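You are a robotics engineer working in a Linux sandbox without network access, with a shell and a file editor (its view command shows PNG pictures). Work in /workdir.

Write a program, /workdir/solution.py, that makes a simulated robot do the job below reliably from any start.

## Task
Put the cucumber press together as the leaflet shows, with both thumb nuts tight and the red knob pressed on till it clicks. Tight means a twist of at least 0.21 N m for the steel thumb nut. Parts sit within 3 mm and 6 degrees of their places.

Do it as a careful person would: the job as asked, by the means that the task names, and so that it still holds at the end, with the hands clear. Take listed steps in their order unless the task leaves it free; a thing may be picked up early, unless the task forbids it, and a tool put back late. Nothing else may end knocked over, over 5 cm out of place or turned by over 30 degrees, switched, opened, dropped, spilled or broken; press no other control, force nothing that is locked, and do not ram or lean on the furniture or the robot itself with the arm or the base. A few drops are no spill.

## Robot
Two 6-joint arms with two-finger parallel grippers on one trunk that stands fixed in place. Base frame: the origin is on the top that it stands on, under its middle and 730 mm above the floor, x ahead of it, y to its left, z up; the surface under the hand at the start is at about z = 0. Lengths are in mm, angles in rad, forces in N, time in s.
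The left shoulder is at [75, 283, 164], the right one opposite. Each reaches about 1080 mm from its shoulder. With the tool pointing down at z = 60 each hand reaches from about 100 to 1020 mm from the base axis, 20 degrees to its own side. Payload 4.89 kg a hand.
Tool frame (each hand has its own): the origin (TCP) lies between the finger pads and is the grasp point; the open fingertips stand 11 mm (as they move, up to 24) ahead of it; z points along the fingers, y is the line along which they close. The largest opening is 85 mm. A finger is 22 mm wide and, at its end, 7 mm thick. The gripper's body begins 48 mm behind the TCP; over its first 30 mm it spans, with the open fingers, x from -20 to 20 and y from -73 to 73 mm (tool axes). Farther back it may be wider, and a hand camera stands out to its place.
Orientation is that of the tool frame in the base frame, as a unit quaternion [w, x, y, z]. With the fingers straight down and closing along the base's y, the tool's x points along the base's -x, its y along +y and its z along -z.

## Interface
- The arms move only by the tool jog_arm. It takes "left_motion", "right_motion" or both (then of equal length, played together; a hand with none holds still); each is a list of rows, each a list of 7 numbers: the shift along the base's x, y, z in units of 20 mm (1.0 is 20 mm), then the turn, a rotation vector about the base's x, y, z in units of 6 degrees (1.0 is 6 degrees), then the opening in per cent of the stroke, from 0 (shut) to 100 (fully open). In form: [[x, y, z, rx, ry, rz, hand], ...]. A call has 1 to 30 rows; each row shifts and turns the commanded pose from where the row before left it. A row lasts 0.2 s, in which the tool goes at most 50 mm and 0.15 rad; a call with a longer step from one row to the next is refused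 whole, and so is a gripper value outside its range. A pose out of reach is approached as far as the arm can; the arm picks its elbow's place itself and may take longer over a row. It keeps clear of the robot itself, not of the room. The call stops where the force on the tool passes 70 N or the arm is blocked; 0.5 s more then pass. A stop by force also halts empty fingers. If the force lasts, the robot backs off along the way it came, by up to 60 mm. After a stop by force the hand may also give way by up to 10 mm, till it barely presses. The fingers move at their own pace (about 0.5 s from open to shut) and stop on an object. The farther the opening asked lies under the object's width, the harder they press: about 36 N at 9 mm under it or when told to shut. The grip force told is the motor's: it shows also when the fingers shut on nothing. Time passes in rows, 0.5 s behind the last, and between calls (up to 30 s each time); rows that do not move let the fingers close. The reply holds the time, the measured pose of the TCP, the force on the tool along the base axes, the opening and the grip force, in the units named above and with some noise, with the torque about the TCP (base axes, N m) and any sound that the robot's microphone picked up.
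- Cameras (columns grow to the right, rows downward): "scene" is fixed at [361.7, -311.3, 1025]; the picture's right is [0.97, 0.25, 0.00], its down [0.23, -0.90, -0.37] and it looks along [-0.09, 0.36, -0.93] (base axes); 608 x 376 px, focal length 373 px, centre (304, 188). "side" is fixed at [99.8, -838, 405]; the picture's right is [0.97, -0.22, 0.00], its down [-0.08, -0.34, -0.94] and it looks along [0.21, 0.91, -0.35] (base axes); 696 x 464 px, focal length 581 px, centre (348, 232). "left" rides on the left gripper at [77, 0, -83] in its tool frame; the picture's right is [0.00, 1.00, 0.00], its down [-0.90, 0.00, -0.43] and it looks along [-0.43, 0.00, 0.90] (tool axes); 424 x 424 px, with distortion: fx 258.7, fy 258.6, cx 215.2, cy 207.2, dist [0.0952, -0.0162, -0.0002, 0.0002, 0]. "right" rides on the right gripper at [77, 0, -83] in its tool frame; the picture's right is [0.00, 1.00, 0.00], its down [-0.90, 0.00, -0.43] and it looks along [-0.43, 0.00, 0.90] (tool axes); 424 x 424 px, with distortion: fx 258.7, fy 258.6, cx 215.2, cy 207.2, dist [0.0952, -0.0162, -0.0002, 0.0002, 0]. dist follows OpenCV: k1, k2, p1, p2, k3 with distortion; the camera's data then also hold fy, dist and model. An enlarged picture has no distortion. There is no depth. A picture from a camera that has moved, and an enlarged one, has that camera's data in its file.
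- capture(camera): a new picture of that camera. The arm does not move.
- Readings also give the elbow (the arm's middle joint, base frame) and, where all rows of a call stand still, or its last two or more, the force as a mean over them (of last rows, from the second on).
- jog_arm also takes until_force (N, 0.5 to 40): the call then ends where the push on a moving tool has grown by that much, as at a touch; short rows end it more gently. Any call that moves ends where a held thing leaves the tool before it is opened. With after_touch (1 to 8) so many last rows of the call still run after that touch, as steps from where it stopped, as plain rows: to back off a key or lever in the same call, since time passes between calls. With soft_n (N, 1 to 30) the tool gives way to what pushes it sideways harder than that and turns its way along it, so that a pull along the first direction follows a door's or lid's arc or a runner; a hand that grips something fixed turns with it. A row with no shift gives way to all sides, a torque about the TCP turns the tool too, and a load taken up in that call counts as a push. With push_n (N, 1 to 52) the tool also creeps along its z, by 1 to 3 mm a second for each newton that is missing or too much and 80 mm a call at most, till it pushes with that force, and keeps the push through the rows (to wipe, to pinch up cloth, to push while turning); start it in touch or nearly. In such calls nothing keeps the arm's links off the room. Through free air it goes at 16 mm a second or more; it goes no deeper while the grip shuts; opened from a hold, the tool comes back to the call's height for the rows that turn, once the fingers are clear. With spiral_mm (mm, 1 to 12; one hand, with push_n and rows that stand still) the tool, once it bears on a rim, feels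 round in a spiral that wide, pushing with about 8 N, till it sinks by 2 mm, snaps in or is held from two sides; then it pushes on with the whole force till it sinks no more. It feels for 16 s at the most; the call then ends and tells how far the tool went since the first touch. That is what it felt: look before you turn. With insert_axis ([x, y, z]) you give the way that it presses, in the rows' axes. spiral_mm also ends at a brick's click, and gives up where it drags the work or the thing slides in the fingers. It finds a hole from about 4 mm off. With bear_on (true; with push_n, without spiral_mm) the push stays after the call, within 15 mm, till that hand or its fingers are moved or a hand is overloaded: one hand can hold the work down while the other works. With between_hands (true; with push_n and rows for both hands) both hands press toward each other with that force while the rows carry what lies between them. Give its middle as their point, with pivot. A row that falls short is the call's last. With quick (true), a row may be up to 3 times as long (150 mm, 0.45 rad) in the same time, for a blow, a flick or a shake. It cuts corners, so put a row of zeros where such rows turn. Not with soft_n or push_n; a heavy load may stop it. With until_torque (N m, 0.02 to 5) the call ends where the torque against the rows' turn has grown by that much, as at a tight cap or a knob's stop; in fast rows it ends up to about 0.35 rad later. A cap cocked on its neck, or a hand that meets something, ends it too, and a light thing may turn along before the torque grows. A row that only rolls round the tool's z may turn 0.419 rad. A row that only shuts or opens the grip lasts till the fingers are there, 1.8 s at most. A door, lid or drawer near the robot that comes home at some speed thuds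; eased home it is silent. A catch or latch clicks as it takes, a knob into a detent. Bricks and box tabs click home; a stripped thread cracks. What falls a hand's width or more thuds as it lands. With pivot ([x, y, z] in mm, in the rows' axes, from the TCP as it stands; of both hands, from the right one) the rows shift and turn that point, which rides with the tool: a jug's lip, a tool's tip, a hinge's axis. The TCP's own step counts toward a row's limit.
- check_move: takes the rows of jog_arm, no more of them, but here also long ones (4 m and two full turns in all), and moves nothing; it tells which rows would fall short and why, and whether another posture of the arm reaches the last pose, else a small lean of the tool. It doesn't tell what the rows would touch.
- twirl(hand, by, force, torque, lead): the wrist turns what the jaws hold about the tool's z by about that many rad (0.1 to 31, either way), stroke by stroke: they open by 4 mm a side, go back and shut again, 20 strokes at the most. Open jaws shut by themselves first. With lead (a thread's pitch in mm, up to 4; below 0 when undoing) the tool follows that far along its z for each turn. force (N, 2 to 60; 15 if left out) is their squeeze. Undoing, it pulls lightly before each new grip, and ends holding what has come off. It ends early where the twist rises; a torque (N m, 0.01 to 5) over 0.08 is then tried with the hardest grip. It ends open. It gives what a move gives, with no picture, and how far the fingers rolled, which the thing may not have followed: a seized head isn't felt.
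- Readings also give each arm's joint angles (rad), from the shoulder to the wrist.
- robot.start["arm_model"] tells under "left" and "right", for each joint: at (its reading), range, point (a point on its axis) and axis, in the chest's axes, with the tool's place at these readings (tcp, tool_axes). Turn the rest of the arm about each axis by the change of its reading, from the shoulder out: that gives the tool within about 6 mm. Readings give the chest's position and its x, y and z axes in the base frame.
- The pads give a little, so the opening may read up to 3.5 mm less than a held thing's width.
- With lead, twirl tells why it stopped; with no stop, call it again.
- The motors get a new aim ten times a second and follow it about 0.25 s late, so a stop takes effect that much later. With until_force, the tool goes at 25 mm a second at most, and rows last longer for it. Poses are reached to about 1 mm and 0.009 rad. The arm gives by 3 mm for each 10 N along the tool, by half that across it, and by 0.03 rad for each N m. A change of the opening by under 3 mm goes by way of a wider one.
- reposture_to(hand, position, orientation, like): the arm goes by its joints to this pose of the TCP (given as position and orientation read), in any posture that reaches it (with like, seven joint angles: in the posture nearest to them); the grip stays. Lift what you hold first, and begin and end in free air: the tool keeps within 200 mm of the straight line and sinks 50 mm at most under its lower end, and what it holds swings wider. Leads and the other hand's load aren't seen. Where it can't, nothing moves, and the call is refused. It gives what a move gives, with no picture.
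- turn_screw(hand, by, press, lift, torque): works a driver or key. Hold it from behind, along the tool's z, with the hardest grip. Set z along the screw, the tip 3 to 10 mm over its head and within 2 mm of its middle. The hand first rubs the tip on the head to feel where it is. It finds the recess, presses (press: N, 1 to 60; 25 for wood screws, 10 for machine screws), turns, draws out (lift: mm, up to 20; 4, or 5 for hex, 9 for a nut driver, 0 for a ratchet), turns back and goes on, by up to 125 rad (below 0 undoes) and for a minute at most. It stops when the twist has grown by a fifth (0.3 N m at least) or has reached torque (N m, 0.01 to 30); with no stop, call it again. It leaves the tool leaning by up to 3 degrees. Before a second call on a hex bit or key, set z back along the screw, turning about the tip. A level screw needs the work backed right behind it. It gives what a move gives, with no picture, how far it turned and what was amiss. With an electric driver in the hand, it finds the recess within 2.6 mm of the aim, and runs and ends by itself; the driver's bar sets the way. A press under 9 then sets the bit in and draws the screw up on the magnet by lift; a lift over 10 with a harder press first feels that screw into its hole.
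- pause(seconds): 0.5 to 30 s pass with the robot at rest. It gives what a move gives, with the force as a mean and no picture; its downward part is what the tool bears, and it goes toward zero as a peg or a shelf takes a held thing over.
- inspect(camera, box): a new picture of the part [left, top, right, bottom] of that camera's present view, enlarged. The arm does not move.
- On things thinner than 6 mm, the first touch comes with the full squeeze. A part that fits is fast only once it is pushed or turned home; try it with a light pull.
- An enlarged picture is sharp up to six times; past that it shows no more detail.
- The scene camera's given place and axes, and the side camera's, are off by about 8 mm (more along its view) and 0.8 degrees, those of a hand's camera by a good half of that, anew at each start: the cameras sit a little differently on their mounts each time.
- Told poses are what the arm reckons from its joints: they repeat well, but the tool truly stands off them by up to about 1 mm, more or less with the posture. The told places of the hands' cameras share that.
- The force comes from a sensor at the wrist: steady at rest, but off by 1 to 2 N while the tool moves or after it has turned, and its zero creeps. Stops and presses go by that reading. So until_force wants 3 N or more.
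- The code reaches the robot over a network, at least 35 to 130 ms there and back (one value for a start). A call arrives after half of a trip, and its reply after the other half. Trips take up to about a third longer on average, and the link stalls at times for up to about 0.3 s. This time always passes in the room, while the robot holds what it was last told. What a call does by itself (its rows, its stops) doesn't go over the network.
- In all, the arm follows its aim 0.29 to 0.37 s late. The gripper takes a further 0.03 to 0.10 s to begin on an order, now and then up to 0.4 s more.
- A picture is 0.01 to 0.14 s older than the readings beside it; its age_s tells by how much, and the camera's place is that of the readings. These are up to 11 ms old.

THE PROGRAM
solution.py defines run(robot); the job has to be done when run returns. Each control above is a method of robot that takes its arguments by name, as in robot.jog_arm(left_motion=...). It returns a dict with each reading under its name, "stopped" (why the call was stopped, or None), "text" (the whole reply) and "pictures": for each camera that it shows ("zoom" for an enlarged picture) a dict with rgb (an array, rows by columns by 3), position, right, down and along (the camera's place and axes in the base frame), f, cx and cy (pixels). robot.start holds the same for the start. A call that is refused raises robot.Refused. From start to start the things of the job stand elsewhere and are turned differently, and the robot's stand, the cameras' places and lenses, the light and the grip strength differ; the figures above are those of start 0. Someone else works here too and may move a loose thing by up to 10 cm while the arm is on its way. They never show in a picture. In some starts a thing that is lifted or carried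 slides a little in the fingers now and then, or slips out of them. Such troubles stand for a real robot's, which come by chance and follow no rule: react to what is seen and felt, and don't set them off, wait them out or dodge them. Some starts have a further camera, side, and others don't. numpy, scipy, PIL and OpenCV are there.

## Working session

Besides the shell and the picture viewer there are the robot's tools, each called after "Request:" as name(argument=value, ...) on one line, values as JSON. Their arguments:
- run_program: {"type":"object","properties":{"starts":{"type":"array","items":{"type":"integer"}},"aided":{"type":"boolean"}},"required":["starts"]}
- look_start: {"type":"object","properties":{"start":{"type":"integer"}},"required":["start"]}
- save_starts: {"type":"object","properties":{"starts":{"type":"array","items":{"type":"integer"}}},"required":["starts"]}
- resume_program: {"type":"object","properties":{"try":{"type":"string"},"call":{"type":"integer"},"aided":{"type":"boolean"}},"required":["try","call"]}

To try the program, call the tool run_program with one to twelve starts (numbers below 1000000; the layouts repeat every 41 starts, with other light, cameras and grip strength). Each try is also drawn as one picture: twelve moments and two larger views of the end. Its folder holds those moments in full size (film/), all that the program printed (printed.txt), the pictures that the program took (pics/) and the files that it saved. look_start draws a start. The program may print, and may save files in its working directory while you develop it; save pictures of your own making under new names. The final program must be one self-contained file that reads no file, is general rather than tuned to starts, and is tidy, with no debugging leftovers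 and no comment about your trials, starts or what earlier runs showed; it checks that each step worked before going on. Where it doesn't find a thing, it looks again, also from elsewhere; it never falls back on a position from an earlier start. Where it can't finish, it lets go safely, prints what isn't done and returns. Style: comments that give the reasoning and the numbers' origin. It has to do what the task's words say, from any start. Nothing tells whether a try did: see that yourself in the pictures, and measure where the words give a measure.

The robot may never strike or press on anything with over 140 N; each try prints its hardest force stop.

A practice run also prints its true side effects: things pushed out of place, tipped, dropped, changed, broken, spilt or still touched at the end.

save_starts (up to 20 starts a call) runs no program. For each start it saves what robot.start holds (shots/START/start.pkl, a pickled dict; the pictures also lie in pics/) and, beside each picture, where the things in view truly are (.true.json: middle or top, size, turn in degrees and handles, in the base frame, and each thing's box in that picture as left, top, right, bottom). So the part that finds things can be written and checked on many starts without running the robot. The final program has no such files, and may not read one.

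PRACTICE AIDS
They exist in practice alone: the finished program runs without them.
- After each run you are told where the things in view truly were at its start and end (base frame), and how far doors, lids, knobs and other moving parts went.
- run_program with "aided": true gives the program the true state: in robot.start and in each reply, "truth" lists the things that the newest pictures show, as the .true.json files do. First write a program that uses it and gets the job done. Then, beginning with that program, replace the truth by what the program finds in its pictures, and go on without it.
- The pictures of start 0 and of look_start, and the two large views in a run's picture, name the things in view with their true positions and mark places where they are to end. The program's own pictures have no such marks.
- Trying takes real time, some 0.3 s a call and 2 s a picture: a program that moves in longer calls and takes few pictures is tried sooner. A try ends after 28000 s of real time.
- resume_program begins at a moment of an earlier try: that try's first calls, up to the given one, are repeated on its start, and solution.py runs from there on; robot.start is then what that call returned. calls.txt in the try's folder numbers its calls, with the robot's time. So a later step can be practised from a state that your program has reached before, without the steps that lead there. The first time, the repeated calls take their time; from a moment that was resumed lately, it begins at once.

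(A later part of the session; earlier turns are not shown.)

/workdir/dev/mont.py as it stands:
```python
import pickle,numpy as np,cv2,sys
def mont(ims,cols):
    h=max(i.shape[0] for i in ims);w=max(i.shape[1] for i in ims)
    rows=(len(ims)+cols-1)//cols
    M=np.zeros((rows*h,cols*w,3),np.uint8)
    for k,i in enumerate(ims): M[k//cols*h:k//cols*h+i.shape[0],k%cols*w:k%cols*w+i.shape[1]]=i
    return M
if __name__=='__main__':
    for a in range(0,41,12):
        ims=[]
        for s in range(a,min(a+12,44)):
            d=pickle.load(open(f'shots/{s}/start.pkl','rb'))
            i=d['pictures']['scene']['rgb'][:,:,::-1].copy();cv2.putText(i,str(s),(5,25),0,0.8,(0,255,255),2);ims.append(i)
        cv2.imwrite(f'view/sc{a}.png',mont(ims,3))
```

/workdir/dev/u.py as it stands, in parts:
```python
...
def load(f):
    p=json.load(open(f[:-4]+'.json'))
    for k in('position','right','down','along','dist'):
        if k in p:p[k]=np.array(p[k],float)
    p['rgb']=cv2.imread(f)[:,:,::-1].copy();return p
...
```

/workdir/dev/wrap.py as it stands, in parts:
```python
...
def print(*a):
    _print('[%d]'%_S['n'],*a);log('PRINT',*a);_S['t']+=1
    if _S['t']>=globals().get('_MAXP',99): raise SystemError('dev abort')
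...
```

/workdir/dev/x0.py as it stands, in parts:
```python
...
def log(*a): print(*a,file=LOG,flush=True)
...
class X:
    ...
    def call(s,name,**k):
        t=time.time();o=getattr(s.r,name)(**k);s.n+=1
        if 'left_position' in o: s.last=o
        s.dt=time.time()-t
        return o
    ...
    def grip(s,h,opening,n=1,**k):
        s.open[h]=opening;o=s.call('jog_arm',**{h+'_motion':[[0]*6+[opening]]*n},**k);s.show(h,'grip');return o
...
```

```bash
cd /workdir && cat dev/src/c_vision.py dev/src/d_arm.py
```

```text
# ------------------------------------------------------------------ vision

class Camera:
    """A hand camera; `mount` leads from the place it is told to have to its true one."""

    def __init__(self):
        self.mount = np.eye(4)


class View:
    """An enlarged (hence undistorted) picture with its camera's pose."""

    def __init__(self, picture, camera):
        self.camera = camera
        self.told = pose(picture['position'])
        self.told[:3, :3] = np.transpose([picture[axis] for axis in ('right', 'down', 'along')])
        self.focal = picture['f']
        self.centre = np.array([picture['cx'], picture['cy']])
        # The 12 grey levels added keep the grain of dark areas from growing in the logarithm.
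        self.log = np.log(np.asarray(picture['rgb'], np.float32) + 12)
        self.clear = np.zeros(self.log.shape[:2], np.uint8)
        self.clear[3:-3, 3:-3] = 1
        self.cache = {}

    @property
    def eye(self):
        return self.told @ self.camera.mount

    def project(self, points, mount=None):
        """Pixels of points in the base frame."""
        eye = self.eye if mount is None else self.told @ mount
        local = (points - eye[:3, 3]) @ eye[:3, :3]
        return self.centre + self.focal * local[..., :2] / np.maximum(local[..., 2:], 1)

    def scale(self, point):
        """Pixels to the millimetre at a point."""
        return self.focal / max((point - self.eye[:3, 3]) @ self.eye[:3, 2], 1)

    def hide(self, points):
        """Mark what lies behind the convex hull of `points` as not seen."""
        hull = cv2.convexHull(np.int32(np.clip(self.project(points), -9999, 9999)))
        cv2.fillConvexPoly(self.clear, hull, 0)

    def shows(self, points):
        return sample(self.clear, self.project(points)) > 0

    def clutter(self):
        """Mask of all that is not bare table: it has another hue than the wood, or sharp edges."""
        if 'clutter' not in self.cache:
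            soft = cv2.GaussianBlur(self.log, (0, 0), 1.5)
            hue = soft[..., ::2] - soft[..., 1:2]
            brown = hue[(hue[..., 0] > 0.08) & (hue[..., 1] < -0.2)]
            wood = np.median(brown, 0) if len(brown) else (0.25, -0.4)
            mask = (norm(hue - wood, axis=2) > 0.2) | (norm(self.slope(BRIGHT, 1.0), axis=2) > 0.15)
            self.cache['clutter'] = cv2.morphologyEx(np.uint8(mask), cv2.MORPH_CLOSE, np.ones((7, 7)))
        return self.cache['clutter']

    def slope(self, tint, blur):
        """Gradient of a tint, scaled so that a sharp edge reads as the height of its step."""
        if (tint, blur) not in self.cache:
            image = cv2.GaussianBlur(self.log @ np.float32(tint), (0, 0), blur)
            self.cache[tint, blur] = np.dstack(np.gradient(image)[::-1]) * np.float32(2.5 * np.hypot(blur, 1))
        return self.cache[tint, blur]

    def outline(self, points, count):
        """Evenly spread points on the convex outline of `points`, and its inward normals in the picture."""
        pixels = self.project(points)
        hull = cv2.convexHull(np.float32(pixels), returnPoints=False)[:, 0]
        hull = np.append(hull, hull[0])
        sides = np.diff(pixels[hull], axis=0)
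        lengths = norm(sides, axis=1) + 1e-9
        ends = np.cumsum(lengths)
        along = (np.arange(count) + 0.5) / count * ends[-1]
        side = np.searchsorted(ends, along)
        rest = ((ends[side] - along) / lengths[side])[:, None]
        spread = rest * points[hull[side]] + (1 - rest) * points[hull[side + 1]]
        return spread, sides[side, ::-1] * (-1, 1) / lengths[side, None]


def sample(image, pixels):
    table = np.float32(pixels).reshape(-1, pixels.shape[-2], 2)
    return cv2.remap(image, table, None, cv2.INTER_LINEAR).reshape(pixels.shape[:-1] + image.shape[2:])


def occupied(views, points, unseen=True):
    """Whether something may stand at each point: no picture shows bare table behind it or under it."""
    bare, seen = False, False
    for view in views:
        for spots in (points, points * (1, 1, 0)):
            bare = bare | (view.shows(spots) & (sample(view.clutter(), view.project(spots)) == 0))
        seen = seen | view.shows(points * (1, 1, 0))
    return ~bare & (seen | unseen)


class Trace:
    """A model outline and the edge found for it in one picture, up to `reach` mm to either side."""

    def __init__(self, view, points, tints, reach):
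        scale = view.scale(points.mean(0))
        self.view = view
        self.points, self.normals = view.outline(points, 64)
        pixels = view.project(self.points)
        steps = np.linspace(-1, 1, 41) * max(reach * scale, 2.5)
        across = pixels[:, None] + steps[:, None] * self.normals[:, None]
        rise = np.max([(sample(view.slope(tint, 1.0), across) * self.normals[:, None]).sum(-1)
                       for tint in tints], 0)
        peaks = rise[:, 1:-1] * (rise[:, 1:-1] >= rise[:, :-2]) * (rise[:, 1:-1] > rise[:, 2:])
        best = (peaks * (1 - 0.5 * (steps[1:-1] / steps[-1]) ** 2)).argmax(1)
        each = np.arange(len(best))
        before, top, after = (rise[each, best + k] for k in range(3))
        between = np.clip((after - before) / (4 * top - 2 * (before + after) + 1e-9), -1, 1)
        self.found = pixels + (steps[best + 1] + between * (steps[1] - steps[0]))[:, None] * self.normals
        self.shown = view.shows(self.points)
        # Wood grain makes steps of up to 0.05, a part's edge mostly over 0.15.
        self.weight = np.clip((peaks[each, best] - 0.05) / 0.1, 0, 1) * self.shown
        # The models are good to 0.3 mm, a found edge to 0.6 px.
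        self.noise = max(0.3 * scale, 0.6)

    def misfit(self, motion=np.eye(4), mount=None):
        pixels = self.view.project(apply(motion, self.points), mount)
        return ((pixels - self.found) * self.normals).sum(1) / self.noise


def support(views, edges, frame):
    """The share of a model's visible edges that the pictures bear out."""
    traces = [Trace(view, apply(frame, points), tints, 1.0) for view in views for points, *tints in edges]
    seen = sum((trace.weight * (abs(trace.misfit()) < 2.5)).sum() for trace in traces)
    return seen / max(sum(trace.shown.sum() for trace in traces), 24 * len(edges))


def fit(views, edges, guess, freedom, reaches=(6, 3, 1.5, 1.5), camera=None):
    """Move a model from `guess` until its edges lie on those in the pictures."""
    spread = np.array([*freedom, *((5, 5, 8, 0.01, 0.01, 0.01) if camera else ())], float)
    basis = np.diag(spread)[spread > 0]
    values, unit = np.zeros(len(basis)), np.eye(len(basis))

    def unpack(values):
        full = values @ basis
        return guess @ pose(full[:3], full[3:6]), pose(full[6:9], full[9:]) if camera else None

    def misfits(values):
        moved, mount = unpack(values)
        return np.concatenate([trace.misfit(moved @ inv(frame), mount) for trace in traces])

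    frame = guess
    for reach in reaches:
        traces = [Trace(view, apply(frame, points), tints, reach) for view in views for points, *tints in edges]
        for softness in np.array([3, 1.5, 0.8, 0.8]) * reach:
            now = misfits(values)
            slopes = np.array([misfits(values + 1e-3 * nudge) - now for nudge in unit]) / 1e-3
            weighted = slopes * np.concatenate([trace.weight for trace in traces]) / (1 + (now / softness) ** 2) ** 2
            # Neighbouring edge points err alike, so ten of them count as one against the guess.
            values = values - np.linalg.solve(weighted @ slopes.T + 10 * unit, weighted @ now + 10 * values)
        frame, mount = unpack(values)
        if camera:
            camera.mount = mount
    return frame, support(views, edges, frame)


def spot(view, part, lie):
    """Rough poses at which a picture may show a part that rests on the table in the pose `lie`."""
    tile, step = 60, 4
    shifts = grid(*[np.arange(-tile / 2, tile / 2, step)] * 2)
    tiles = grid(np.arange(-60, 661, tile), np.arange(-630, 631, tile))
    tiles = tiles[view.shows(tiles[:, None] + shifts).any(1)]
    blur = round(2.0 * view.focal / view.eye[2, 3], 1)
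    edges = []
    for points, tint, *_ in part.edges[:2]:
        slope = view.slope(tint, blur)
        edges.append((points, slope / (norm(slope, axis=2, keepdims=True) + 0.08) * view.clear[..., None]))
    hits = []
    for middle in tiles:
        if not sample(view.clutter(), view.project(middle + shifts + apply(lie, edges[0][0]).mean(0))).any():
            continue
        frames = [upright(middle, yaw) @ lie for yaw in (angles(30, np.pi) if part.bar else [0])]
        scores = np.zeros((len(frames), len(shifts)))
        for score, frame in zip(scores, frames):
            for points, ways in edges:
                points, normals = view.outline(apply(frame, points), 24)
                score += (sample(ways, view.project(points + shifts[:, None])) * normals).sum((1, 2))
        turn, shift = np.unravel_index(scores.argmax(), scores.shape)
        hits.append((scores.max(), pose(shifts[shift]) @ frames[turn]))
    return [frame for _, frame in sorted(hits, key=lambda hit: -hit[0])[:4]]


def search(views, part):
    """Poses at which the pictures show a part, the clearest first."""
    found = []
    for view in views:
        for rough in spot(view, part, raised(np.eye(4), 12 if part in (SHELF, YOKE) else 0)):
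            frame, share = fit([view], part.edges, rough, (10, 10, 6, 0, 0, 0.2 * part.bar))
            found.append((share * view.shows(view.outline(apply(frame, part.body), 40)[0]).mean(), frame))
    best = []
    for share, frame in sorted(found, key=lambda hit: -hit[0]):
        if share > 0.45 and all(norm((frame - other)[:2, 3]) > 20 for other in best):
            best.append(frame)
    return best


# -------------------------------------------------------------------- arms

DOWN = np.diag([-1.0, 1.0, -1.0, 1.0])      # the tool pointing down at heading 0
LENS = np.array([[0, -0.903, -0.43, 77], [1, 0, 0, 0], [0, -0.43, 0.903, -83], [0, 0, 0, 1]])
CRUISE = 225.0


class Setback(Exception):
    """A step did not go as meant."""


def fingertip(width):
    """How far the fingertips stand ahead of the TCP: they swing on links 57.5 mm long."""
    return np.sqrt(57.5 ** 2 - (width / 2 - 5.5) ** 2) - 33


def finger(width, side, margin=0.0):
    """Points that outline a finger and its links, in the tool frame."""
    tip, half = fingertip(width), width / 2
    levels = ((11, half + 7, tip), (11, half + 14, tip - 10), (14, half + 20, tip - 37), (20, 73, -48))
    return np.concatenate([grid((-x - margin, 0, x + margin), (side * half, side * (y + margin)), (z,))
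                           for x, y, z in levels])


def line(start, goal, step):
    """Poses along a straight way, at most `step` mm and 0.1 rad apart."""
    shift, turn = (goal - start)[:3, 3], turn_of(goal @ inv(start))
    count = int(max(norm(shift) / step, norm(turn) / 0.145)) + 1
    return [pose(start[:3, 3] + share * shift, share * turn) @ pose(-start[:3, 3]) @ start
            for share in np.arange(1, count + 1) / count]


class Arm:
    def __init__(self, robot, name, readings):
        self.robot, self.name, self.readings = robot, name, readings
        self.side = 1 if name == 'left' else -1
        self.shoulder = np.add(robot.start['arm_model'][name]['point'][0], robot.start['chest position'])
        self.camera = Camera()
        self.opening = 85.0
        self.part = None        # what it holds
        self.grip = None        # that part's pose in the tool frame

    def call(self, control, **arguments):
        reply = getattr(self.robot, control)(**arguments)
        self.readings.update(reply)
        return reply

    def read(self, what):
        return np.array(self.readings[f'{self.name}_{what}'])

    @property
    def tool(self):
        return pose(self.read('position'), Rotation.from_quat(np.roll(self.read('orientation'), -1)).as_rotvec())

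    def posture(self, tool):
        """Heading of the arm's plane, its span from shoulder to wrist, and the elbow's place."""
        wrist = apply(tool, (0, 0, -242)) - self.shoulder
        swing = np.arctan2(wrist[1], wrist[0]) + self.side * np.arcsin(134 / max(norm(wrist[:2]), 134))
        lean = np.arctan2(tool[:3, 2] @ heading(swing), -tool[2, 2])
        out, up = wrist @ heading(swing) - 100 * np.cos(lean), wrist[2] - 100 * np.sin(lean)
        span = np.hypot(out, up)
        rise = np.arctan2(up, out) + np.arccos(min((425 ** 2 + span ** 2 - 392 ** 2) / (850 * span), 1))
        return swing, span, self.shoulder + 425 * np.cos(rise) * heading(swing)

    def strain(self, tool):
        """How awkward a pose is: under 1 it is easy, from 100 on it is ruled out."""
        swing, span, elbow = self.posture(tool)
        near = norm((apply(tool, (0, 0, -242)) - self.shoulder)[:2])
        roll = abs(wrap(yaw_of(tool) - swing))
        if span > 808 or near < 215 or roll > 2.9:
            return 100.0
        return (max(span - 770, 0) / 20 + max(270 - near, 0) / 20 + max(roll - 2.5, 0) + 0.03 * roll
                + max(elbow[1] - 500, 0) / 4 + 0.2 * (self.side > 0))

    def rows(self, frames):
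        rows, last = [], self.tool
        for frame in frames:
            shift, turn = (frame - last)[:3, 3] / 20, np.degrees(turn_of(frame @ inv(last))) / 6
            rows.append([*shift.tolist(), *turn.tolist(), self.opening / 0.85])
            last = frame
        return rows

    def can_follow(self, frames):
        sparse = frames[::-(len(frames) // 30 + 1)][::-1]
        return 'fall short' not in self.robot.check_move(**{self.name + '_motion': self.rows(sparse)})['text']

    def follow(self, frames, **options):
        """Pass through the poses, a row for each. False if the arm was stopped on the way."""
        for first in range(0, len(frames), 30):
            rest = line(self.tool, frames[first], 45) + frames[first + 1:first + 30]
            for chunk in (rest[:-30], rest[-30:]):
                if chunk:
                    reply = self.call('jog_arm', **{self.name + '_motion': self.rows(chunk)}, **options)
                    if self.part and self.read('width') < self.part.width / 2:
                        name, self.part = self.part.name, None
                        raise Setback(f'the {name} slipped out of the hand')
                    if reply['stopped']:
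                        return False
        return True

    def move(self, goal, step=25, **options):
        return self.follow(line(self.tool, goal, step), **options)

    def open_to(self, width):
        self.opening = float(np.clip(width, 0, 85))
        self.call('jog_arm', **{self.name + '_motion': [[0] * 6 + [self.opening / 0.85]]})

    def within_reach(self, tool):
        """The pose, drawn toward the shoulder or away from it as far as the arm needs."""
        for _ in range(3):
            out = (apply(tool, (0, 0, -242)) - self.shoulder) * (1, 1, 0)
            change = max(250 - norm(out), 0) - max(self.posture(tool)[1] - 800, 0)
            tool = pose(out / norm(out) * change) @ tool
        return tool

    def route(self, goal, height, via=()):
        """Up to `height`, across and down to the goal, without the wrist passing its stop."""
        ends = [self.within_reach(raised(end, max(height - end[2, 3], 0))) for end in (self.tool, goal)]
        rolls = [wrap(yaw_of(end) - self.posture(end)[0]) for end in ends]
        leans = [turn_of(upright((0, 0, 0), -yaw_of(end)) @ end @ DOWN) for end in ends]
        corners = np.array([ends[0][:3, 3], *via, ends[1][:3, 3]])
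        across = []
        for share in np.linspace(0, 1, 201):
            place = [np.interp(share, np.linspace(0, 1, len(corners)), axis) for axis in corners.T]
            lean = pose(turn=leans[0] + share * (leans[1] - leans[0])) @ DOWN
            frame = upright(place, yaw_of(across[-1] if across else ends[0])) @ lean
            yaw = self.posture(self.within_reach(frame))[0] + rolls[0] + share * (rolls[1] - rolls[0])
            across.append(self.within_reach(upright(place, yaw) @ lean))
        pace = 30 if self.part else 40
        frames = line(self.tool, ends[0], pace)
        for frame in across:
            if norm((frame - frames[-1])[:3, 3]) > pace - 5 or norm(turn_of(frame @ inv(frames[-1]))) > 0.11:
                frames += line(frames[-1], frame, 45)
        return frames + line(frames[-1], ends[1], pace) + line(ends[1], goal, pace)

    def travel(self, goal, height=CRUISE):
        """Go to a pose over the top of everything. False, with nothing moved, if there is no way."""
        middle = (360, (self.tool[1, 3] + goal[1, 3]) / 4, max(height, (self.tool[2, 3] + goal[2, 3]) / 2))
        for via in ([], [middle]):
            frames = self.route(goal, height, via)
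            if self.can_follow(frames):
                if not self.follow(frames):
                    raise Setback(f'the {self.name} arm met something on its way')
                return True
        return False

    def park(self):
        """Up high and turned inward, where neither it nor its shoulder is in the other arm's way."""
        goal = upright(self.shoulder + (60, -290 * self.side, 530), -self.side) @ DOWN
        if norm((goal - self.tool)[:3, 3]) > 20 and not self.travel(goal, 400):
            raise Setback(f'the {self.name} arm cannot get out of the way')

    def picture(self, box):
        view = View(self.call('inspect', camera=self.name, box=[int(side) for side in box])['pictures']['zoom'],
                    self.camera)
        for side in (-1, 1):
            view.hide(apply(self.tool, finger(self.read('width'), side)))
        return view

    def pixels(self, tool, points):
        """Where points show in the camera's whole picture, to a few pixels."""
        local = apply(inv(tool @ LENS @ self.camera.mount), points)
        flat = local[:, :2] / np.maximum(local[:, 2:], 1)
        return (215, 207) + 259 * flat * (1 + 0.08 * np.minimum((flat ** 2).sum(1, keepdims=True), 2))

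    def close_up(self, points):
        """An enlarged picture of these points."""
        pixels = np.clip(self.pixels(self.tool, points), 0, 424)
        half = np.clip(np.ptp(pixels, axis=0).max() / 2 + 18, 36, 212)
        middle = np.clip((pixels.min(0) + pixels.max(0)) / 2, half, 424 - half)
        return self.picture([*(middle - half), *(middle + half)])
```

```bash
cd /workdir && cat dev/src/e_job.py; cat dev/wrap.py dev/build.py dev/v.py
```

```text
# --------------------------------------------------------------------- job

FLAT = (10, 10, 0, 0, 0, 0.2)
ROUND = (10, 10, 0, 0, 0, 0)


class Job:
    def __init__(self, robot):
        readings = dict(robot.start)
        self.arms = [Arm(robot, name, readings) for name in ('right', 'left')]
        self.active = None
        self.calibrated = set()
        self.overview = []
        self.base = None

    # ---- looking

    def use(self, arm):
        """Make room for an arm."""
        for other in self.arms:
            if other is not arm:
                other.park()

    def survey(self, shift=0.0):
        arm = self.arms[0]
        self.use(arm)
        arm.opening = 85.0
        self.overview = []
        for x, y, yaw in ((340, -250, -1.57), (300, 0, 1.57), (300, 290, 1.57)):
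            if arm.travel(arm.within_reach(upright((x + shift, y + shift / 2, 410), yaw) @ DOWN), 400):
                self.overview += [arm.picture(box) for box in ((0, 0, 260, 260), (164, 0, 424, 260))]

    def look_pose(self, arm, spot, yaw, height):
        """The easiest pose at this heading with the camera about straight over a spot."""
        over = upright((*spot[:2], height), yaw) @ pose((77, 0, 0)) @ DOWN
        away = (over[:3, 3] - arm.shoulder) * (1, 1, 0)
        options = [arm.within_reach(pose(away / norm(away) * by) @ over) for by in (0, 30, 60, 90)]
        return min(options, key=lambda tool: arm.strain(tool) + norm((tool - over)[:2, 3]) / 25)

    def look_over(self, arm, spot, yaw, height=CRUISE):
        """Bring the camera over a spot, as near to that heading as it can go."""
        options = [self.look_pose(arm, spot, yaw + turn, height + up) for turn in angles(16) for up in (0, 80)]
        costs = [arm.strain(tool) + 2 * abs(wrap(yaw_of(tool) - yaw)) + (tool[2, 3] - height) / 40
                 + self.risk(tool, arm.opening) * (tool[2, 3] < 300) for tool in options]
        for index in np.argsort(costs)[:12]:
            if costs[index] < 100 and arm.travel(options[index], options[index][2, 3]):
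                return
        raise Setback(f'the {arm.name} camera cannot get over {np.round(spot[:2])}')

    def calibrate(self, arm):
        """Learn how the camera sits on its hand from views of the base from all round."""
        views, options = [], []
        for yaw in angles(4):
            for lateral in (-70, 70):
                for ahead in (0, 70):
                    for turn in (-0.4, 0, 0.4):
                        tool = self.base @ upright((0, 0, 0), yaw + turn) @ pose((77 - ahead, lateral, 0)) @ DOWN
                        options.append(tool)
        for number, yaw in enumerate(arm.posture(self.base @ DOWN)[0] + np.array((-2.2, -1.1, 0, 1.1, 2.2))):
            aside = apply(upright((0, 0, 0), yaw), ((-40, 90, 0), (0, 0, 0), (-90, 0, 0), (0, 0, 0), (-40, -90, 0))[number])
            self.look_over(arm, self.base[:3, 3] + aside, yaw, (330, CRUISE)[number % 2])
            views.append(arm.close_up(apply(self.base, np.concatenate([PLATE * 1.1, *[edge[0] for edge in STUDS]]))))
        frame, share = fit(views, BASE.edges, self.base, (20, 20, 0, 0, 0, 0.2), (16, 8, 4, 2), arm.camera)
        if share < 0.7:
            arm.camera.mount = np.eye(4)
            raise Setback('the base is not where it was seen')
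        self.base, share = fit(views, BASE.edges + STUDS, frame, (20, 20, 0, 0, 0, 0.2), (2, 1.5, 1), arm.camera)
        self.calibrated.add(arm)

    def risk(self, tool, opening, close=None):
        """A cost for the things that the hand may meet in this pose."""
        cost = 0.0
        for margin, weight in ((2, 3.0), (8, 0.6), (16, 0.2)):
            hand = np.concatenate([finger(opening, -1, margin), finger(opening, 1, margin),
                                   grid((62, 80, 95 + margin), (-12 - margin, 12 + margin), (-83,))])
            points = apply(tool, hand)
            taken = occupied(self.overview, points)
            if close:
                taken = occupied([close], points, taken)
            cost += weight * (taken * np.where(points[:, 2] < 35, 1, 0.15)).sum() / 3
        return cost

    # ---- picking up

    def grasps(self, part, frame, arms, close=None):
        """Ways to grip a part where it lies, the best first, as (arm, tool pose)."""
        options = []
        for yaw in yaw_of(frame) + angles(2) if part.bar else angles(24):
            for lean in (0, -0.15, 0.15, -0.3, 0.3):
                tips = frame[:3, 3] + (0, 0, max(part.tips, 2 - frame[2, 3]) + 6 * abs(lean))
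                tool = (upright(tips, yaw) @ pose((-8 * (part is SHELF), 0, 0), (0, lean, 0))
                        @ pose((0, 0, fingertip(part.width))) @ DOWN)
                risk = self.risk(tool, part.width + 16, close) + (6 + 10 * abs(lean) if lean else 0)
                for arm in arms:
                    cost = risk + max(arm.strain(tool), arm.strain(raised(tool, 50)))
                    if cost < 100:
                        options.append((cost + (0.5 if close else 0.1) * abs(wrap(yaw - yaw_of(arm.tool))), arm, tool))
        return [option[1:] for option in sorted(options, key=lambda option: option[0])]

    def loose(self, views, part):
        """Sightings of a part that is not on the press."""
        return [frame for frame in search(views, part)
                if (abs(apply(inv(self.base), frame[:3, 3]))[:2] > (85, 55)).any()]

    def examine(self, part, frame):
        """Look closely at a supposed part; returns its pose and the grips on it, or None."""
        for _ in range(4):
            options = self.grasps(part, frame, self.arms)
            if not options:
                return None
            arm, tool = options[0]
            self.use(arm)
            arm.opening = 85.0
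            if arm not in self.calibrated:
                self.calibrate(arm)
            for last in (False, True):
                self.look_over(arm, frame[:3, 3], yaw_of(tool))
                wide = arm.picture((40, 0, 390, 350))
                seen, share = fit([arm.close_up(apply(frame, part.body))], part.edges, frame, FLAT if part.bar else ROUND, (10, 5, 2.5, 1.5, 1.5))
                if share < 0.6:
                    break
                frame, before = seen, tool
                options = self.grasps(part, frame, [arm], wide)[:12]
                tool = next((tool for _, tool in options if arm.can_follow(arm.route(tool, CRUISE))), None)
                if tool is None:
                    raise Setback(f'the {part.name} is out of reach')
                if last or abs(wrap(yaw_of(tool) - yaw_of(before))) < 0.6:
                    return frame, arm, tool
            near = [seen for seen in self.loose([wide], part) if norm((seen - frame)[:2, 3]) < 130]
            if not near:
                return None
            frame = near[0]
        return None

    def pick(self, part):
        """Find a part and lift it; returns the arm that holds it."""
        for rough in self.loose(self.overview, part)[:3]:
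            rough[2, 3] = 12 * part.bar
            found = self.examine(part, rough)
            if found:
                break
        else:
            raise Setback(f'the {part.name} was not found')
        frame, arm, tool = found
        arm.opening = part.width + 16
        clearance = part.height - part.tips + 12
        if not arm.travel(raised(tool, clearance)):
            raise Setback(f'the {part.name} is out of reach')
        seen, share = fit([arm.close_up(apply(frame, part.body))], part.edges, frame, FLAT if part.bar else ROUND)
        if share < 0.4 or norm((seen - frame)[:2, 3]) > 3:
            raise Setback(f'the {part.name} has been moved')
        for height in (5, 0):
            if not arm.move(raised(tool, height), 4, until_force=6):
                arm.move(raised(tool, clearance))
                raise Setback(f'the fingers met something beside the {part.name}')
        arm.open_to(part.width + 4)
        grip = inv(arm.tool) @ frame
        arm.open_to(0)
        if abs(arm.read('width') - part.width) > 4:
            arm.open_to(part.width + 16)
            raise Setback(f'the {part.name} is not between the fingers')
        # The fingers centre the part between them and square it with their pads.
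        pitch = np.arctan2(grip[0, 2], grip[2, 2])
        arm.part, arm.grip = part, pose(grip[:3, 3] * (1, 0, 1), (0, pitch, 0))
        self.first_look = self.in_hand(arm)
        arm.move(raised(tool, clearance), 10)
        return arm

    def in_hand(self, arm):
        frame = arm.tool @ arm.grip
        seen, share = fit([arm.close_up(apply(frame, arm.part.body))], arm.part.edges, frame, (3, 1, 3, 0.01, 0.1, 0.01), (4, 2, 1, 1))
        return inv(arm.tool) @ seen

    def let_go(self, arm):
        part, arm.part = arm.part, None
        arm.open_to(part.width + 12)
        arm.move(raised(arm.tool, part.height - part.tips + 10), 12)

    def carry_height(self, arm):
        return max(CRUISE, 190 + arm.grip[2, 3])

    def set_down(self, arm):
        """Stand the held part on a free spot that is easy to reach."""
        spots = grid(np.arange(200, 461, 20), np.arange(-200, 261, 20))
        around = np.concatenate([rings((radius, 0)) for radius in range(10, 131, 10)])
        room = np.where(occupied(self.overview, spots[:, None] + around), norm(around, axis=1), 140).min(1)
        costs = [self.arms[0].strain(upright(spot + (0, 0, 30)) @ DOWN) for spot in spots] - room / 20
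        for spot in spots[np.argsort(costs)[:40]]:
            tool = min((upright(spot, yaw) @ inv(arm.grip) for yaw in angles(8)), key=lambda tool: arm.strain(raised(tool, 190)))
            if arm.strain(raised(tool, 190)) < 3 and arm.travel(raised(tool, 100), self.carry_height(arm)):
                if arm.move(raised(tool, 12), 5, until_force=5):
                    arm.move(raised(tool, -8), 2, until_force=5)
                    return self.let_go(arm)
        raise Setback(f'there is no room to set the {arm.part.name} down')

    # ---- putting together

    def find_base(self, arm):
        view = arm.close_up(apply(self.base, np.concatenate([PLATE, *[edge[0] for edge in STUDS]])))
        if arm.part:
            view.hide(apply(arm.tool @ arm.grip, arm.part.body))
        return view

    def aim(self, arm, part, x, yaw):
        """Where the held part is to sit, from a fresh look at the press."""
        height = self.carry_height(arm)
        views = []
        for aside in ((-70, -60, 0), (-70, 60, 0)) if part.bar else ((0, 0, 0),):
            self.look_over(arm, apply(self.base, (x, 0, 0)) + apply(upright((0, 0, 0), yaw), aside), yaw, height)
            views.append(self.find_base(arm))
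        base, share = fit(views, BASE.edges, self.base, (10, 10, 0.5, 0, 0, 0.2))
        if share < 0.5:
            raise Setback('the base is not where it was')
        self.base = base
        under = {STRAINER: SHELF, BARREL: STRAINER, PLUNGER: BARREL, KNOB: PLUNGER}.get(part)
        if part.bar:
            base, share = fit(views, STUDS, base, (1, 1, 1, 0, 0, 0.01), (1.5, 1, 1))
        elif part is NUT:
            edges = [STUDS[POSTS.index(x)]]
            base, share = fit([arm.close_up(apply(base, edges[0][0]))], edges, base, (1, 1, 0, 0, 0, 0), (1.5, 1, 1))
        elif under:
            edges = PIN if part is KNOB else under.edges
            base = raised(base, under.seat)
            view = arm.close_up(apply(base, edges[0][0]))
            view.hide(apply(arm.tool @ arm.grip, part.body))
            base, share = fit([view], edges, base, (2, 2, 0.5, 0, 0, 0), (3, 1.5, 1))
        return upright((*apply(base, (x, 0, 0))[:2], part.seat), yaw_of(base))

    def place(self, arm, part, x=0.0):
        turns = angles(2) if part.bar else np.array((-0.7, 0.7, np.pi - 0.7, np.pi + 0.7))

        def strain(turn):
            tool = self.base @ upright((x, 0, part.seat), turn) @ inv(arm.grip)
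            look = self.look_pose(arm, tool[:3, 3], yaw_of(tool), self.carry_height(arm))
            return max(arm.strain(tool), arm.strain(raised(tool, 190 - part.seat))) + 0.3 * min(arm.strain(look), 5)

        turn = min(turns, key=strain)
        if tilt_of(DOWN @ arm.grip) > 0.1 or (arm.side > 0 and strain(turn) > 4):
            self.set_down(arm)
            raise Setback(f'the {part.name} has been set down for a better grip')
        seat = self.aim(arm, part, x, yaw_of(self.base) + turn) @ upright((0, 0, 0), turn)
        gap = part.entry - part.seat
        if not arm.travel(raised(seat, gap + 15) @ inv(arm.grip), self.carry_height(arm)):
            raise Setback('the press is out of reach')
        for offset in [(0, 0, 0), *(1.2 * heading(angles(6))), *(2.4 * heading(angles(10)))]:
            slide = inv(self.first_look) @ self.in_hand(arm)
            tool = pose(offset) @ seat @ inv(arm.grip)
            for height in (7, 4.5, 2.5):
                arm.move(raised(tool, gap + height), 3, until_force=5)
            if gap < 20 or arm.move(raised(tool, 6), 3, until_force=8):
                arm.move(raised(tool, -4), 1.5, until_force=8)
            short = (arm.tool @ arm.grip)[2, 3] - part.seat
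            if short < (8 if part is KNOB else 2):
                return seat
            arm.move(raised(tool, gap + 8), 5)
        raise Setback(f'the {part.name} does not go home')

    def check(self, arm, part, seat):
        arm.opening = 85.0
        self.look_over(arm, seat[:3, 3], yaw_of(arm.tool))
        edges = PIN if part is PLUNGER else part.edges
        return fit([arm.close_up(apply(seat, part.body))], edges, seat, (3, 3, 5, 0.03, 0.03, 0.03 * part.bar), (3, 2, 1, 1))

    def tighten(self, arm):
        arm.part = None
        for _ in range(5):
            reply = arm.call('twirl', hand=arm.name, by=31, force=15, torque=0.32, lead=1.25)
            if reply['stopped']:
                break
        arm.opening = float(arm.read('width'))
        arm.move(raised(arm.tool, 35), 12)

    def press_knob(self, arm):
        tool = arm.tool
        for force in (15, 25, 35):
            arm.move(raised(tool, -20), 1.5, until_force=force)
        self.let_go(arm)

    def fit_part(self, part, x=0.0):
        for attempt in range(4):
            try:
                arm = self.pick(part)
                seat = self.place(arm, part, x)
                if part is NUT:
                    self.tighten(arm)
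                    seat = raised(seat, -8)
                elif part is KNOB:
                    self.press_knob(arm)
                else:
                    self.let_go(arm)
                arm.move(raised(arm.tool, CRUISE - arm.tool[2, 3]))
                self.check(arm, part, seat)
                return
            except Setback as setback:
                print(setback)
                for arm in self.arms:
                    if arm.part:
                        self.set_down(arm)
                    if arm.tool[2, 3] < CRUISE:
                        arm.move(arm.within_reach(raised(arm.tool, CRUISE - arm.tool[2, 3])))
                self.survey(40.0 * (attempt % 2))
        raise Setback(f'the {part.name} is not in place')

    def begin(self):
        for arm in self.arms:
            arm.move(raised(arm.tool, 420 - arm.tool[2, 3]), 40)
        for arm in sorted(self.arms, key=lambda arm: arm.side * arm.tool[1, 3]):
            if arm.side < 0:
                arm.travel(upright((380, -300, 420)) @ DOWN, 420)
            else:
                arm.travel(upright((420, 280, 450)) @ DOWN, 420)
        self.survey()
        self.base = search(self.overview, BASE)[0]
        self.base[2, 3] = 0
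        self.calibrate(self.arms[0])

    def run(self):
        self.begin()
        for part in (CUP, SHELF, STRAINER, BARREL, PLUNGER, YOKE):
            self.fit_part(part)
        for x in POSTS:
            self.fit_part(NUT, x)
        self.fit_part(KNOB)


def run(robot):
    try:
        Job(robot).run()
    except Setback as setback:
        print('Not done:', setback)
# ======== dev wrapper
import pickle,time,traceback,sys
np.set_printoptions(precision=2,suppress=True,linewidth=250)
_L=open('log.txt','w');_S={'n':0,'t':0,'truth':{},'fits':[],'views':{}}
def log(*a): _print(*a,file=_L,flush=True)
_print=print
def print(*a):
    _print('[%d]'%_S['n'],*a);log('PRINT',*a);_S['t']+=1
    if _S['t']>=globals().get('_MAXP',99): raise SystemError('dev abort')
class _Robot:
    def __init__(s,r): s.r=r;s.start=r.start;s.Refused=r.Refused
    def __getattr__(s,name):
        def f(**k):
            _S['n']+=1
            try: o=getattr(s.r,name)(**k)
            except Exception as e: log(_S['n'],name,'REFUSED',e);raise
            extra=[l for l in o['text'].split('\n') if not l.startswith(('left_','right_','chest','time','left joints','right joints','head pan'))]
            h=k.get('hand') or k.get('camera') or ('left' if 'left_motion' in k else 'right' if 'right_motion' in k else _S.get('h','right'));_S['h']=h
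            who='<'.join(f.name for f in traceback.extract_stack()[-2:-8:-1] if f.name not in('call','follow','run','fit_part','g','_run','<module>','<genexpr>'))[:44]
            if name=='check_move':
                if 'fall short' in o['text']: log(_S['n'],'check',h[0],who,o['text'][:260].replace('\n',' '))
            elif name in('inspect','capture'): _S['truth'][_S['n']]=o.get('truth');_S['pic']=_S['n']
            else: log(_S['n'],'%.0fs'%o['time'],name[:5],h[0],who,'n%d'%len(k.get(h+'_motion',[])),o[h+'_position'],'F',o[h+'_contact_force'],'M',o[h+'_moment'],'w',o[h+'_width'],o[h+'_grasp_force'],'ey%.0f'%o['left_elbow'][1],' '.join(extra).replace("the force on the tool changed by as much as was asked; the commanded pose now lies on the row's line, as far along as the tool got",'TOUCH')[:400])
            return o
        return f
_vi=View.__init__
def _vinit(s,picture,camera):
    _vi(s,picture,camera);s.n=_S.get('pic');_S['views'][s.n]=({k:v for k,v in picture.items() if k!='rgb'},_S['h'],s.clear)
View.__init__=_vinit
_fit=fit
def _ename(edges):
    for k,v in globals().items():
        if isinstance(v,Part) and v.edges is edges or v is edges: return k
    return '%d edges'%len(edges)
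def fit(views,edges,guess,freedom,*a,**k):
    fr,q=_fit(views,edges,guess,freedom,*a,**k);who=sys._getframe(1).f_code.co_name
    if who not in('search',):
        d=inv(guess)@fr;T=_S['truth'].get(views[-1].n);e=''
        if T:
            c=apply(fr,np.concatenate([x[0] for x in edges]).mean(0));key={'STRAINER':'funnel','PIN':'plunger'}.get(_ename(edges),_ename(edges).lower())
            T=[t for t in T if t['name'].endswith(key)] or [t for t in T if t['name']=='press base']
            if T: t=min(T,key=lambda t:norm(fr[:2,3]-t['centre'][:2]));e='ERR %s tilt %s'%(fr[:3,3]-[*t['centre'][:2],t['foot_top_z'][0]],t['tilt'])
        log('   FIT',who,_ename(edges),[v.n for v in views],'q%.2f'%q,fr[:3,3],'d',d[:3,3],np.degrees(turn_of(d)),e)
        if k.get('camera') or len(a)>1: m=views[0].camera.mount;log('   MOUNT',m[:3,3],np.degrees(turn_of(m)))
        _S['fits'].append(dict(who=who,name=_ename(edges),views=[v.n for v in views],guess=guess,frame=fr,q=q,mount=views[0].camera.mount,freedom=freedom))
    return fr,q
_search=search
def search(views,part,*a):
    t=time.process_time();r=_search(views,part,*a);log('   SEARCH',part.name,[v.n for v in views],[f[:3,3].round() for f in r[:4]],'%.1fs'%(time.process_time()-t));return r
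_run=run
def run(robot):
    t=time.time()
    try: _run(_Robot(robot))
    except Exception: log(traceback.format_exc());_print(traceback.format_exc()[-600:])
    finally:
        _S['views']={k:(p,h,np.packbits(c),c.shape) for k,(p,h,c) in _S['views'].items()}
        pickle.dump(_S,open('rec.pkl','wb'));log('real %.0f s, cpu %.0f'%(time.time()-t,time.process_time()))
import glob,sys
def src(pat='*'): return ''.join(open(f).read() for f in sorted(glob.glob(f'/workdir/dev/src/{pat}.py')))
if __name__=='__main__':
    s=src()
    for f in sys.argv[1:]: s+='\n'+open(f).read()
    open('/workdir/solution.py','w').write(s);compile(s,'s','exec');print(s.count('\n'),'lines')
import sys,time;sys.path.insert(0,'/workdir/dev')
from u import *
from mont import mont
from build import src
exec(src('[abc]_*'))
NAMES={'press base':BASE,'juice cup':CUP,'press shelf':SHELF,'strainer funnel':STRAINER,'press barrel':BARREL,'press plunger':PLUNGER,'press yoke':YOKE,'steel thumb nut':NUT,'palm knob':KNOB}
def tpose(t): return upright((*t['centre'][:2],t['foot_top_z'][0]),np.radians(t['yaw']))
def draw(view,edges,T,im=None,sc=1,col=(0,255,255)):
    if im is None: im=cv2.resize(np.uint8(np.exp(view.log)-11.5)[:,:,::-1],None,fx=sc,fy=sc,interpolation=cv2.INTER_CUBIC)
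    for pts,*_ in edges:
        p,n=view.outline(apply(T,pts),20)
        for u in view.project(p):
            if abs(u).max()<5000: cv2.circle(im,tuple(np.int32(((u+.5)*sc-.5)*16).tolist()),10,col,-1,cv2.LINE_AA,4)
    return im
def label(im,t): cv2.putText(im,t,(3,14),0,0.45,(0,255,255),1);return im
class Run:
    def __init__(s,name):
        s.d='/workdir/runs/'+name;s.S=pickle.load(open(s.d+'/rec.pkl','rb'));s.fits=s.S['fits'];s.name=name
        fs=sorted(glob.glob(s.d+'/pics/*_zoom.png'),key=lambda f:int(f.split('/')[-1].split('_')[0]))
        ks=sorted(s.S['views']);s.files=dict(zip(ks,fs[-len(ks):]))
    def view(s,n,mount=None,cam=None):
        p,h,c,sh=s.S['views'][n];p=dict(p,rgb=cv2.imread(s.files[n])[:,:,::-1])
        if cam is None: cam=Camera();cam.mount=np.eye(4) if mount is None else mount
        v=View(p,cam);v.clear=np.unpackbits(c)[:sh[0]*sh[1]].reshape(sh);v.n=n;v.hand=h;return v
    def views(s,f):
        cam=Camera();cam.mount=f['mount'];return [s.view(n,cam=cam) for n in f['views']]
    def true(s,n,key,near=None):
        T=[t for t in s.S['truth'].get(n) or [] if t['name'].endswith(key)]
        return min(T,key=lambda t:0 if near is None else norm(near[:2]-t['centre'][:2])) if T else None
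```

```bash
cd /workdir && ls runs/013_start3 runs/014_start3; cat dev/tr.py; cat dev/x0.py | head -50; grep -n twirl runs/013_start3/log.txt | cut -c1-420
```

```text
runs/013_start3:
calls.txt
film
film.png
log.txt
pics
printed.txt
rec.pkl
solution.py

runs/014_start3:
calls.txt
film
film.png
log.txt
pics
printed.txt
solution.py
import pickle,sys
S=pickle.load(open('/workdir/runs/%s/rec.pkl'%sys.argv[1],'rb'));last={}
for n,T in S['truth'].items():
    if not int(sys.argv[3])<=n<=int(sys.argv[4]):continue
    for t in T or []:
        if t['name'].split()[-1] in sys.argv[2]:
            k=(t['centre'],t['yaw'],t['tilt'],t['foot_top_z'])
            if k not in last.setdefault(t['name'],[]): print(n,t['name'],*k);last[t['name']].append(k)
import numpy as np, time, pickle
from scipy.spatial.transform import Rotation as Rot
def proj(p,X):
    d=np.asarray(X,float)-p['position']
    return np.array([p['cx']+p['f']*d@p['right']/(d@p['along']),p['cy']+p['f']*d@p['down']/(d@p['along'])]),d@p['along']
DOWN=np.diag([-1.,1,-1])
def Rz(a): return Rot.from_rotvec([0,0,a]).as_matrix()
def Ry(a): return Rot.from_rotvec([0,a,0]).as_matrix()
def tool(yaw,lean=0): return Rz(yaw)@DOWN@Ry(lean)
LOG=open('log.txt','w')
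def log(*a): print(*a,file=LOG,flush=True)
np.set_printoptions(precision=2,suppress=True,linewidth=200)
class X:
    def __init__(s,robot):
        s.r=robot;s.last=robot.start;s.open={h:100 if s.last[h+'_grasp_force']<2 else 0 for h in('left','right')};s.truth=robot.start.get('truth');s.n=0;s.cmd={h:s.pose(h) for h in('left','right')}
    def call(s,name,**k):
        t=time.time();o=getattr(s.r,name)(**k);s.n+=1
        if 'left_position' in o: s.last=o
        s.dt=time.time()-t
        return o
    def pose(s,h):
        q=s.last[h+'_orientation'];return np.array(s.last[h+'_position']),Rot.from_quat([*q[1:],q[0]]).as_matrix()
    def show(s,h,tag=''):
        o=s.last;log(s.n,tag,o['time'],o[h+'_position'],o[h+'_orientation'],'F',o[h+'_contact_force'],'M',o[h+'_moment'],'w',o[h+'_width'],o[h+'_grasp_force'],'STOP' if o['stopped'] else '',[l for l in o['text'].split('\n') if not l.startswith(('left_','right_','chest','time','left joints','right joints'))])
    def move(s,h,p=None,R=None,opening=None,step=40,still=0,**k):
        p0,R0=s.cmd[h]
        p=p0 if p is None else np.array(p,float);R=R0 if R is None else R
        if opening is not None: s.open[h]=opening
        rv=Rot.from_matrix(R@R0.T).as_rotvec();d=p-p0
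        n=int(max(1,np.ceil(np.linalg.norm(d)/step),np.ceil(np.linalg.norm(rv)/0.14)))
        rows=[[*map(float,d/n/20),*map(float,np.degrees(rv)/n/6),s.open[h]]]*n+[[0]*6+[s.open[h]]]*still
        for i in range(0,len(rows),30):
            o=s.call('jog_arm',**{h+'_motion':rows[i:i+30]},**k);s.show(h,'move %s'%p)
            if o['stopped']:break
        s.cmd[h]=s.pose(h) if o['stopped'] or 'commanded pose' in o['text'] or 'out of reach' in o['text'] or 'push_n' in k else (p,R)
        return o
    def grip(s,h,opening,n=1,**k):
        s.open[h]=opening;o=s.call('jog_arm',**{h+'_motion':[[0]*6+[opening]]*n},**k);s.show(h,'grip');return o
    def zoom(s,cam,P,r):
        p=s.r.start['pictures'][cam];c,z=proj(p,P);r=r*p['f']/z
        H,W=p['rgb'].shape[:2]
        return s.call('inspect',camera=cam,box=[max(0,int(c[0]-r)),max(0,int(c[1]-r)),min(W,int(c[0]+r)),min(H,int(c[1]+r))])
def tip(w): return 11+np.sqrt(57.5**2-(w/2-5.5)**2)-44.0
205:273 409s twirl r tighten n0 [229.7, -54.7, 170.0] F [-4.6, -1.7, 2.1] M [0.29, -0.92, 0.17] w 45.3 0.0 ey431 fingers rolled: 17.977 strokes: 7
206:274 472s twirl r tighten n0 [229.8, -54.5, 166.8] F [-4.6, -1.8, 2.3] M [0.3, -0.91, 0.18] w 45.3 0.0 ey431 fingers rolled: 15.708 strokes: 6
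207:275 539s twirl r tighten n0 [228.1, -54.5, 166.4] F [-3.6, -1.4, 1.6] M [0.22, -0.7, 0.14] w 45.6 0.1 ey431 fingers rolled: 11.903 strokes: 7
208:276 592s twirl r tighten n0 [228.0, -55.2, 166.2] F [-2.3, -0.8, 1.4] M [0.13, -0.47, 0.1] w 44.4 0.1 ey431 fingers rolled: 8.273 strokes: 6 stopped: the twist at the wrist rose to the torque asked for
236:311 687s twirl r tighten n0 [274.5, 55.4, 170.3] F [-4.4, -1.9, 2.1] M [0.34, -0.87, 0.17] w 44.4 0.1 ey431 fingers rolled: 17.977 strokes: 7
237:312 748s twirl r tighten n0 [274.3, 55.2, 166.5] F [-4.9, -1.4, 1.9] M [0.27, -0.96, 0.18] w 44.4 0.1 ey431 fingers rolled: 15.708 strokes: 6
238:313 811s twirl r tighten n0 [274.2, 55.5, 163.3] F [3.0, 1.0, -1.8] M [-0.15, 0.6, -0.15] w 44.1 0.1 ey431 fingers rolled: 9.46 strokes: 7
239:314 822s twirl r tighten n0 [274.1, 55.8, 163.4] F [3.3, 1.2, -1.5] M [-0.18, 0.62, -0.12] w 44.4 0.2 ey431 fingers rolled: 0.0 strokes: 2 stopped: the twist at the wrist rose to the torque asked for
```

```bash
cd /workdir && python3 dev/tr.py 013_start3 "nut base" 260 400; python3 - <<'E'
import pickle
S=pickle.load(open('runs/013_start3/rec.pkl','rb'))
n=max(S['truth']);
for t in S['truth'][n]:
    if 'nut' in t['name'] or 'knob' in t['name']: print(t)
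E
```

```text
260 press base [252.0, 1.0, 76.0] 68.0 0 [0.0, 153.0]
260 steel thumb nut [423.0, -60.0, 8.0] 128.0 0 [0.0, 16.0]
260 steel thumb nut [332.0, -345.0, 8.0] -119.0 1 [0.0, 16.0]
264 steel thumb nut [298.0, -17.0, 285.0] -151.0 1 [277.0, 293.0]
268 steel thumb nut [230.0, -55.0, 177.0] -150.0 1 [169.0, 185.0]
281 press base [251.0, 0.0, 76.0] 67.0 0 [0.0, 153.0]
281 steel thumb nut [228.0, -56.0, 147.0] -167.0 0 [139.0, 155.0]
298 steel thumb nut [423.0, -59.0, 8.0] 128.0 1 [0.0, 16.0]
302 steel thumb nut [343.0, 94.0, 205.0] -174.0 1 [197.0, 214.0]
306 steel thumb nut [274.0, 54.0, 177.0] -174.0 1 [168.0, 185.0]
319 steel thumb nut [274.0, 55.0, 147.0] 165.0 0 [139.0, 155.0]
319 steel thumb nut [228.0, -55.0, 147.0] -167.0 0 [139.0, 155.0]
{'name': 'steel thumb nut', 'centre': [274.0, 55.0, 147.0], 'size': [30.0, 30.0, 16.0], 'yaw': 165.0, 'tilt': 0, 'foot_top_z': [139.0, 155.0]}
{'name': 'steel thumb nut', 'centre': [228.0, -55.0, 147.0], 'size': [30.0, 30.0, 16.0], 'yaw': -167.0, 'tilt': 0, 'foot_top_z': [139.0, 155.0]}
{'name': 'palm knob', 'centre': [251.0, 1.0, 170.0], 'size': [42.0, 42.0, 26.0], 'yaw': -38.0, 'tilt': 0, 'foot_top_z': [157.0, 183.0]}
```

```bash
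cd /workdir && cat > dev/n2.py <<'E'
def run(robot):
    x=X(robot);h='right';x.open[h]=45
    def turn(a,dz=0,step=.4,still=0,**k):
        n=int(np.ceil(abs(a)/step));return x.call('jog_arm',right_motion=[[0,0,dz/n/20,0,0,-np.degrees(a)/n/6,x.open[h]]]*n+[[0]*6+[x.open[h]]]*still,**k)
    def pic():
        o=x.call('inspect',camera=h,box=[150,220,290,360]);return [(t['name'][-4:],t['yaw']) for t in o['truth'] if t['name'][-4:] in(' nut','base') and t['centre'][2]>50],o['right_moment'][2]
    log(pic());x.grip(h,0);o=turn(1.9,-.35,.2,still=3);log(o['text']);log(x.call('pause',seconds=1)['text']);log(pic())
    for d,n in((.035,34),(-.035,30)):
        for i in range(n):
            o=turn(d,still=4);p=x.call('pause',seconds=1);log('%.2f'%o['right_joint angles'][6],o['right_moment'][2],p['right_moment'][2],p['right_contact_force'],p['right_width'],pic())
        x.grip(h,45);x.grip(h,45,3);x.grip(h,0)
E
cat dev/x0.py dev/n2.py > solution.py; grep -n "" runs/014_start3/calls.txt | sed -n '318,323p' | cut -c1-150
```

```text
318:318 411.3 s jog_arm
319:319 411.4 s inspect
320:320 414.0 s jog_arm
321:321 415.1 s jog_arm
322:322 417.7 s jog_arm
323:323 418.8 s jog_arm
```

Request:
resume_program(try="014_start3", call=320, aided=true)

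```text
start 3: the program crashed; ended at 414 s after 1 calls; force stops 0; side effects: none; picture: runs/015_start3/film.png
truly, at the start (base frame, mm): press base middle [252.0, 1.0, 76.0], turned 68.0 degrees; juice cup middle [81.0, 157.0, 13.0], turned -33.0 degrees; press shelf middle [376.0, 270.0, 15.0], turned -17.0 degrees; strainer funnel middle [416.0, 72.0, 16.0], turned -96.0 degrees; press barrel middle [407.0, -146.0, 30.0], turned 136.0 degrees; press plunger middle [136.0, -182.0, 47.0], turned 71.0 degrees; press yoke middle [401.0, 349.0, 17.0], turned -17.0 degrees; steel thumb nut middle [423.0, -60.0, 8.0], turned 128.0 degrees; steel thumb nut middle [332.0, -345.0, 8.0], turned -119.0 degrees; palm knob middle [482.0, -304.0, 13.0], turned 56.0 degrees; cucumber press leaflet middle [605.0, -26.0, 133.0], turned -87.0 degrees; bar rest middle [387.0, 306.0, 6.0], turned -17.0 degrees; strainer rest middle [365.0, 170.0, 9.0], turned -90.0 degrees; cell cap middle [465.0, -465.0, 13.0], turned -90.0 degrees; cell cap middle [390.0, -465.0, 13.0], turned -90.0 degrees
truly, at the end (base frame, mm): press base middle [252.0, 1.0, 76.0], turned 68.0 degrees; juice cup middle [252.0, 1.0, 25.0], turned 174.0 degrees; press shelf middle [252.0, 2.0, 55.0], turned -112.0 degrees; strainer funnel middle [252.0, 3.0, 58.0], turned -128.0 degrees; press barrel middle [252.0, 3.0, 98.0], turned 163.0 degrees; press plunger middle [252.0, 2.0, 121.0], turned -1.0 degrees; press yoke middle [252.0, 2.0, 134.0], turned 68.0 degrees; steel thumb nut middle [423.0, -60.0, 8.0], turned 128.0 degrees; steel thumb nut middle [230.0, -55.0, 147.0], turned -23.0 degrees; palm knob middle [482.0, -304.0, 13.0], turned 56.0 degrees; strainer rest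 middle [365.0, 170.0, 9.0], turned -90.0 degrees; cucumber press leaflet middle [605.0, -26.0, 133.0], turned -87.0 degrees; bar rest middle [387.0, 306.0, 6.0], turned -17.0 degrees; round cell middle [320.0, -465.0, 25.0], turned -90.0 degrees
Traceback (most recent call last):
  File "solution.py", line 50, in run
    log(pic());x.grip(h,0);o=turn(1.9,-.35,.2,still=3);log(o['text']);log(x.call('pause',seconds=1)['text']);log(pic())
        ~~~^^
  File "solution.py", line 49, in pic
    o=x.call('inspect',camera=h,box=[150,220,290,360]);return [(t['name'][-4:],t['yaw']) for t in o['truth'] if t['name'][-4:] in(' nut','base') and t['centre'][2]>50],o['right_moment'][2]
                                                                                                                                                                        ~^^^^^^^^^^^^^^^^
KeyError: 'right_moment'
```

```bash
cd /workdir && sed -i "s/>50\],o\['right_moment'\]\[2\]/>50]/" dev/n2.py && cat dev/x0.py dev/n2.py > solution.py
```

```text
(no output)
```

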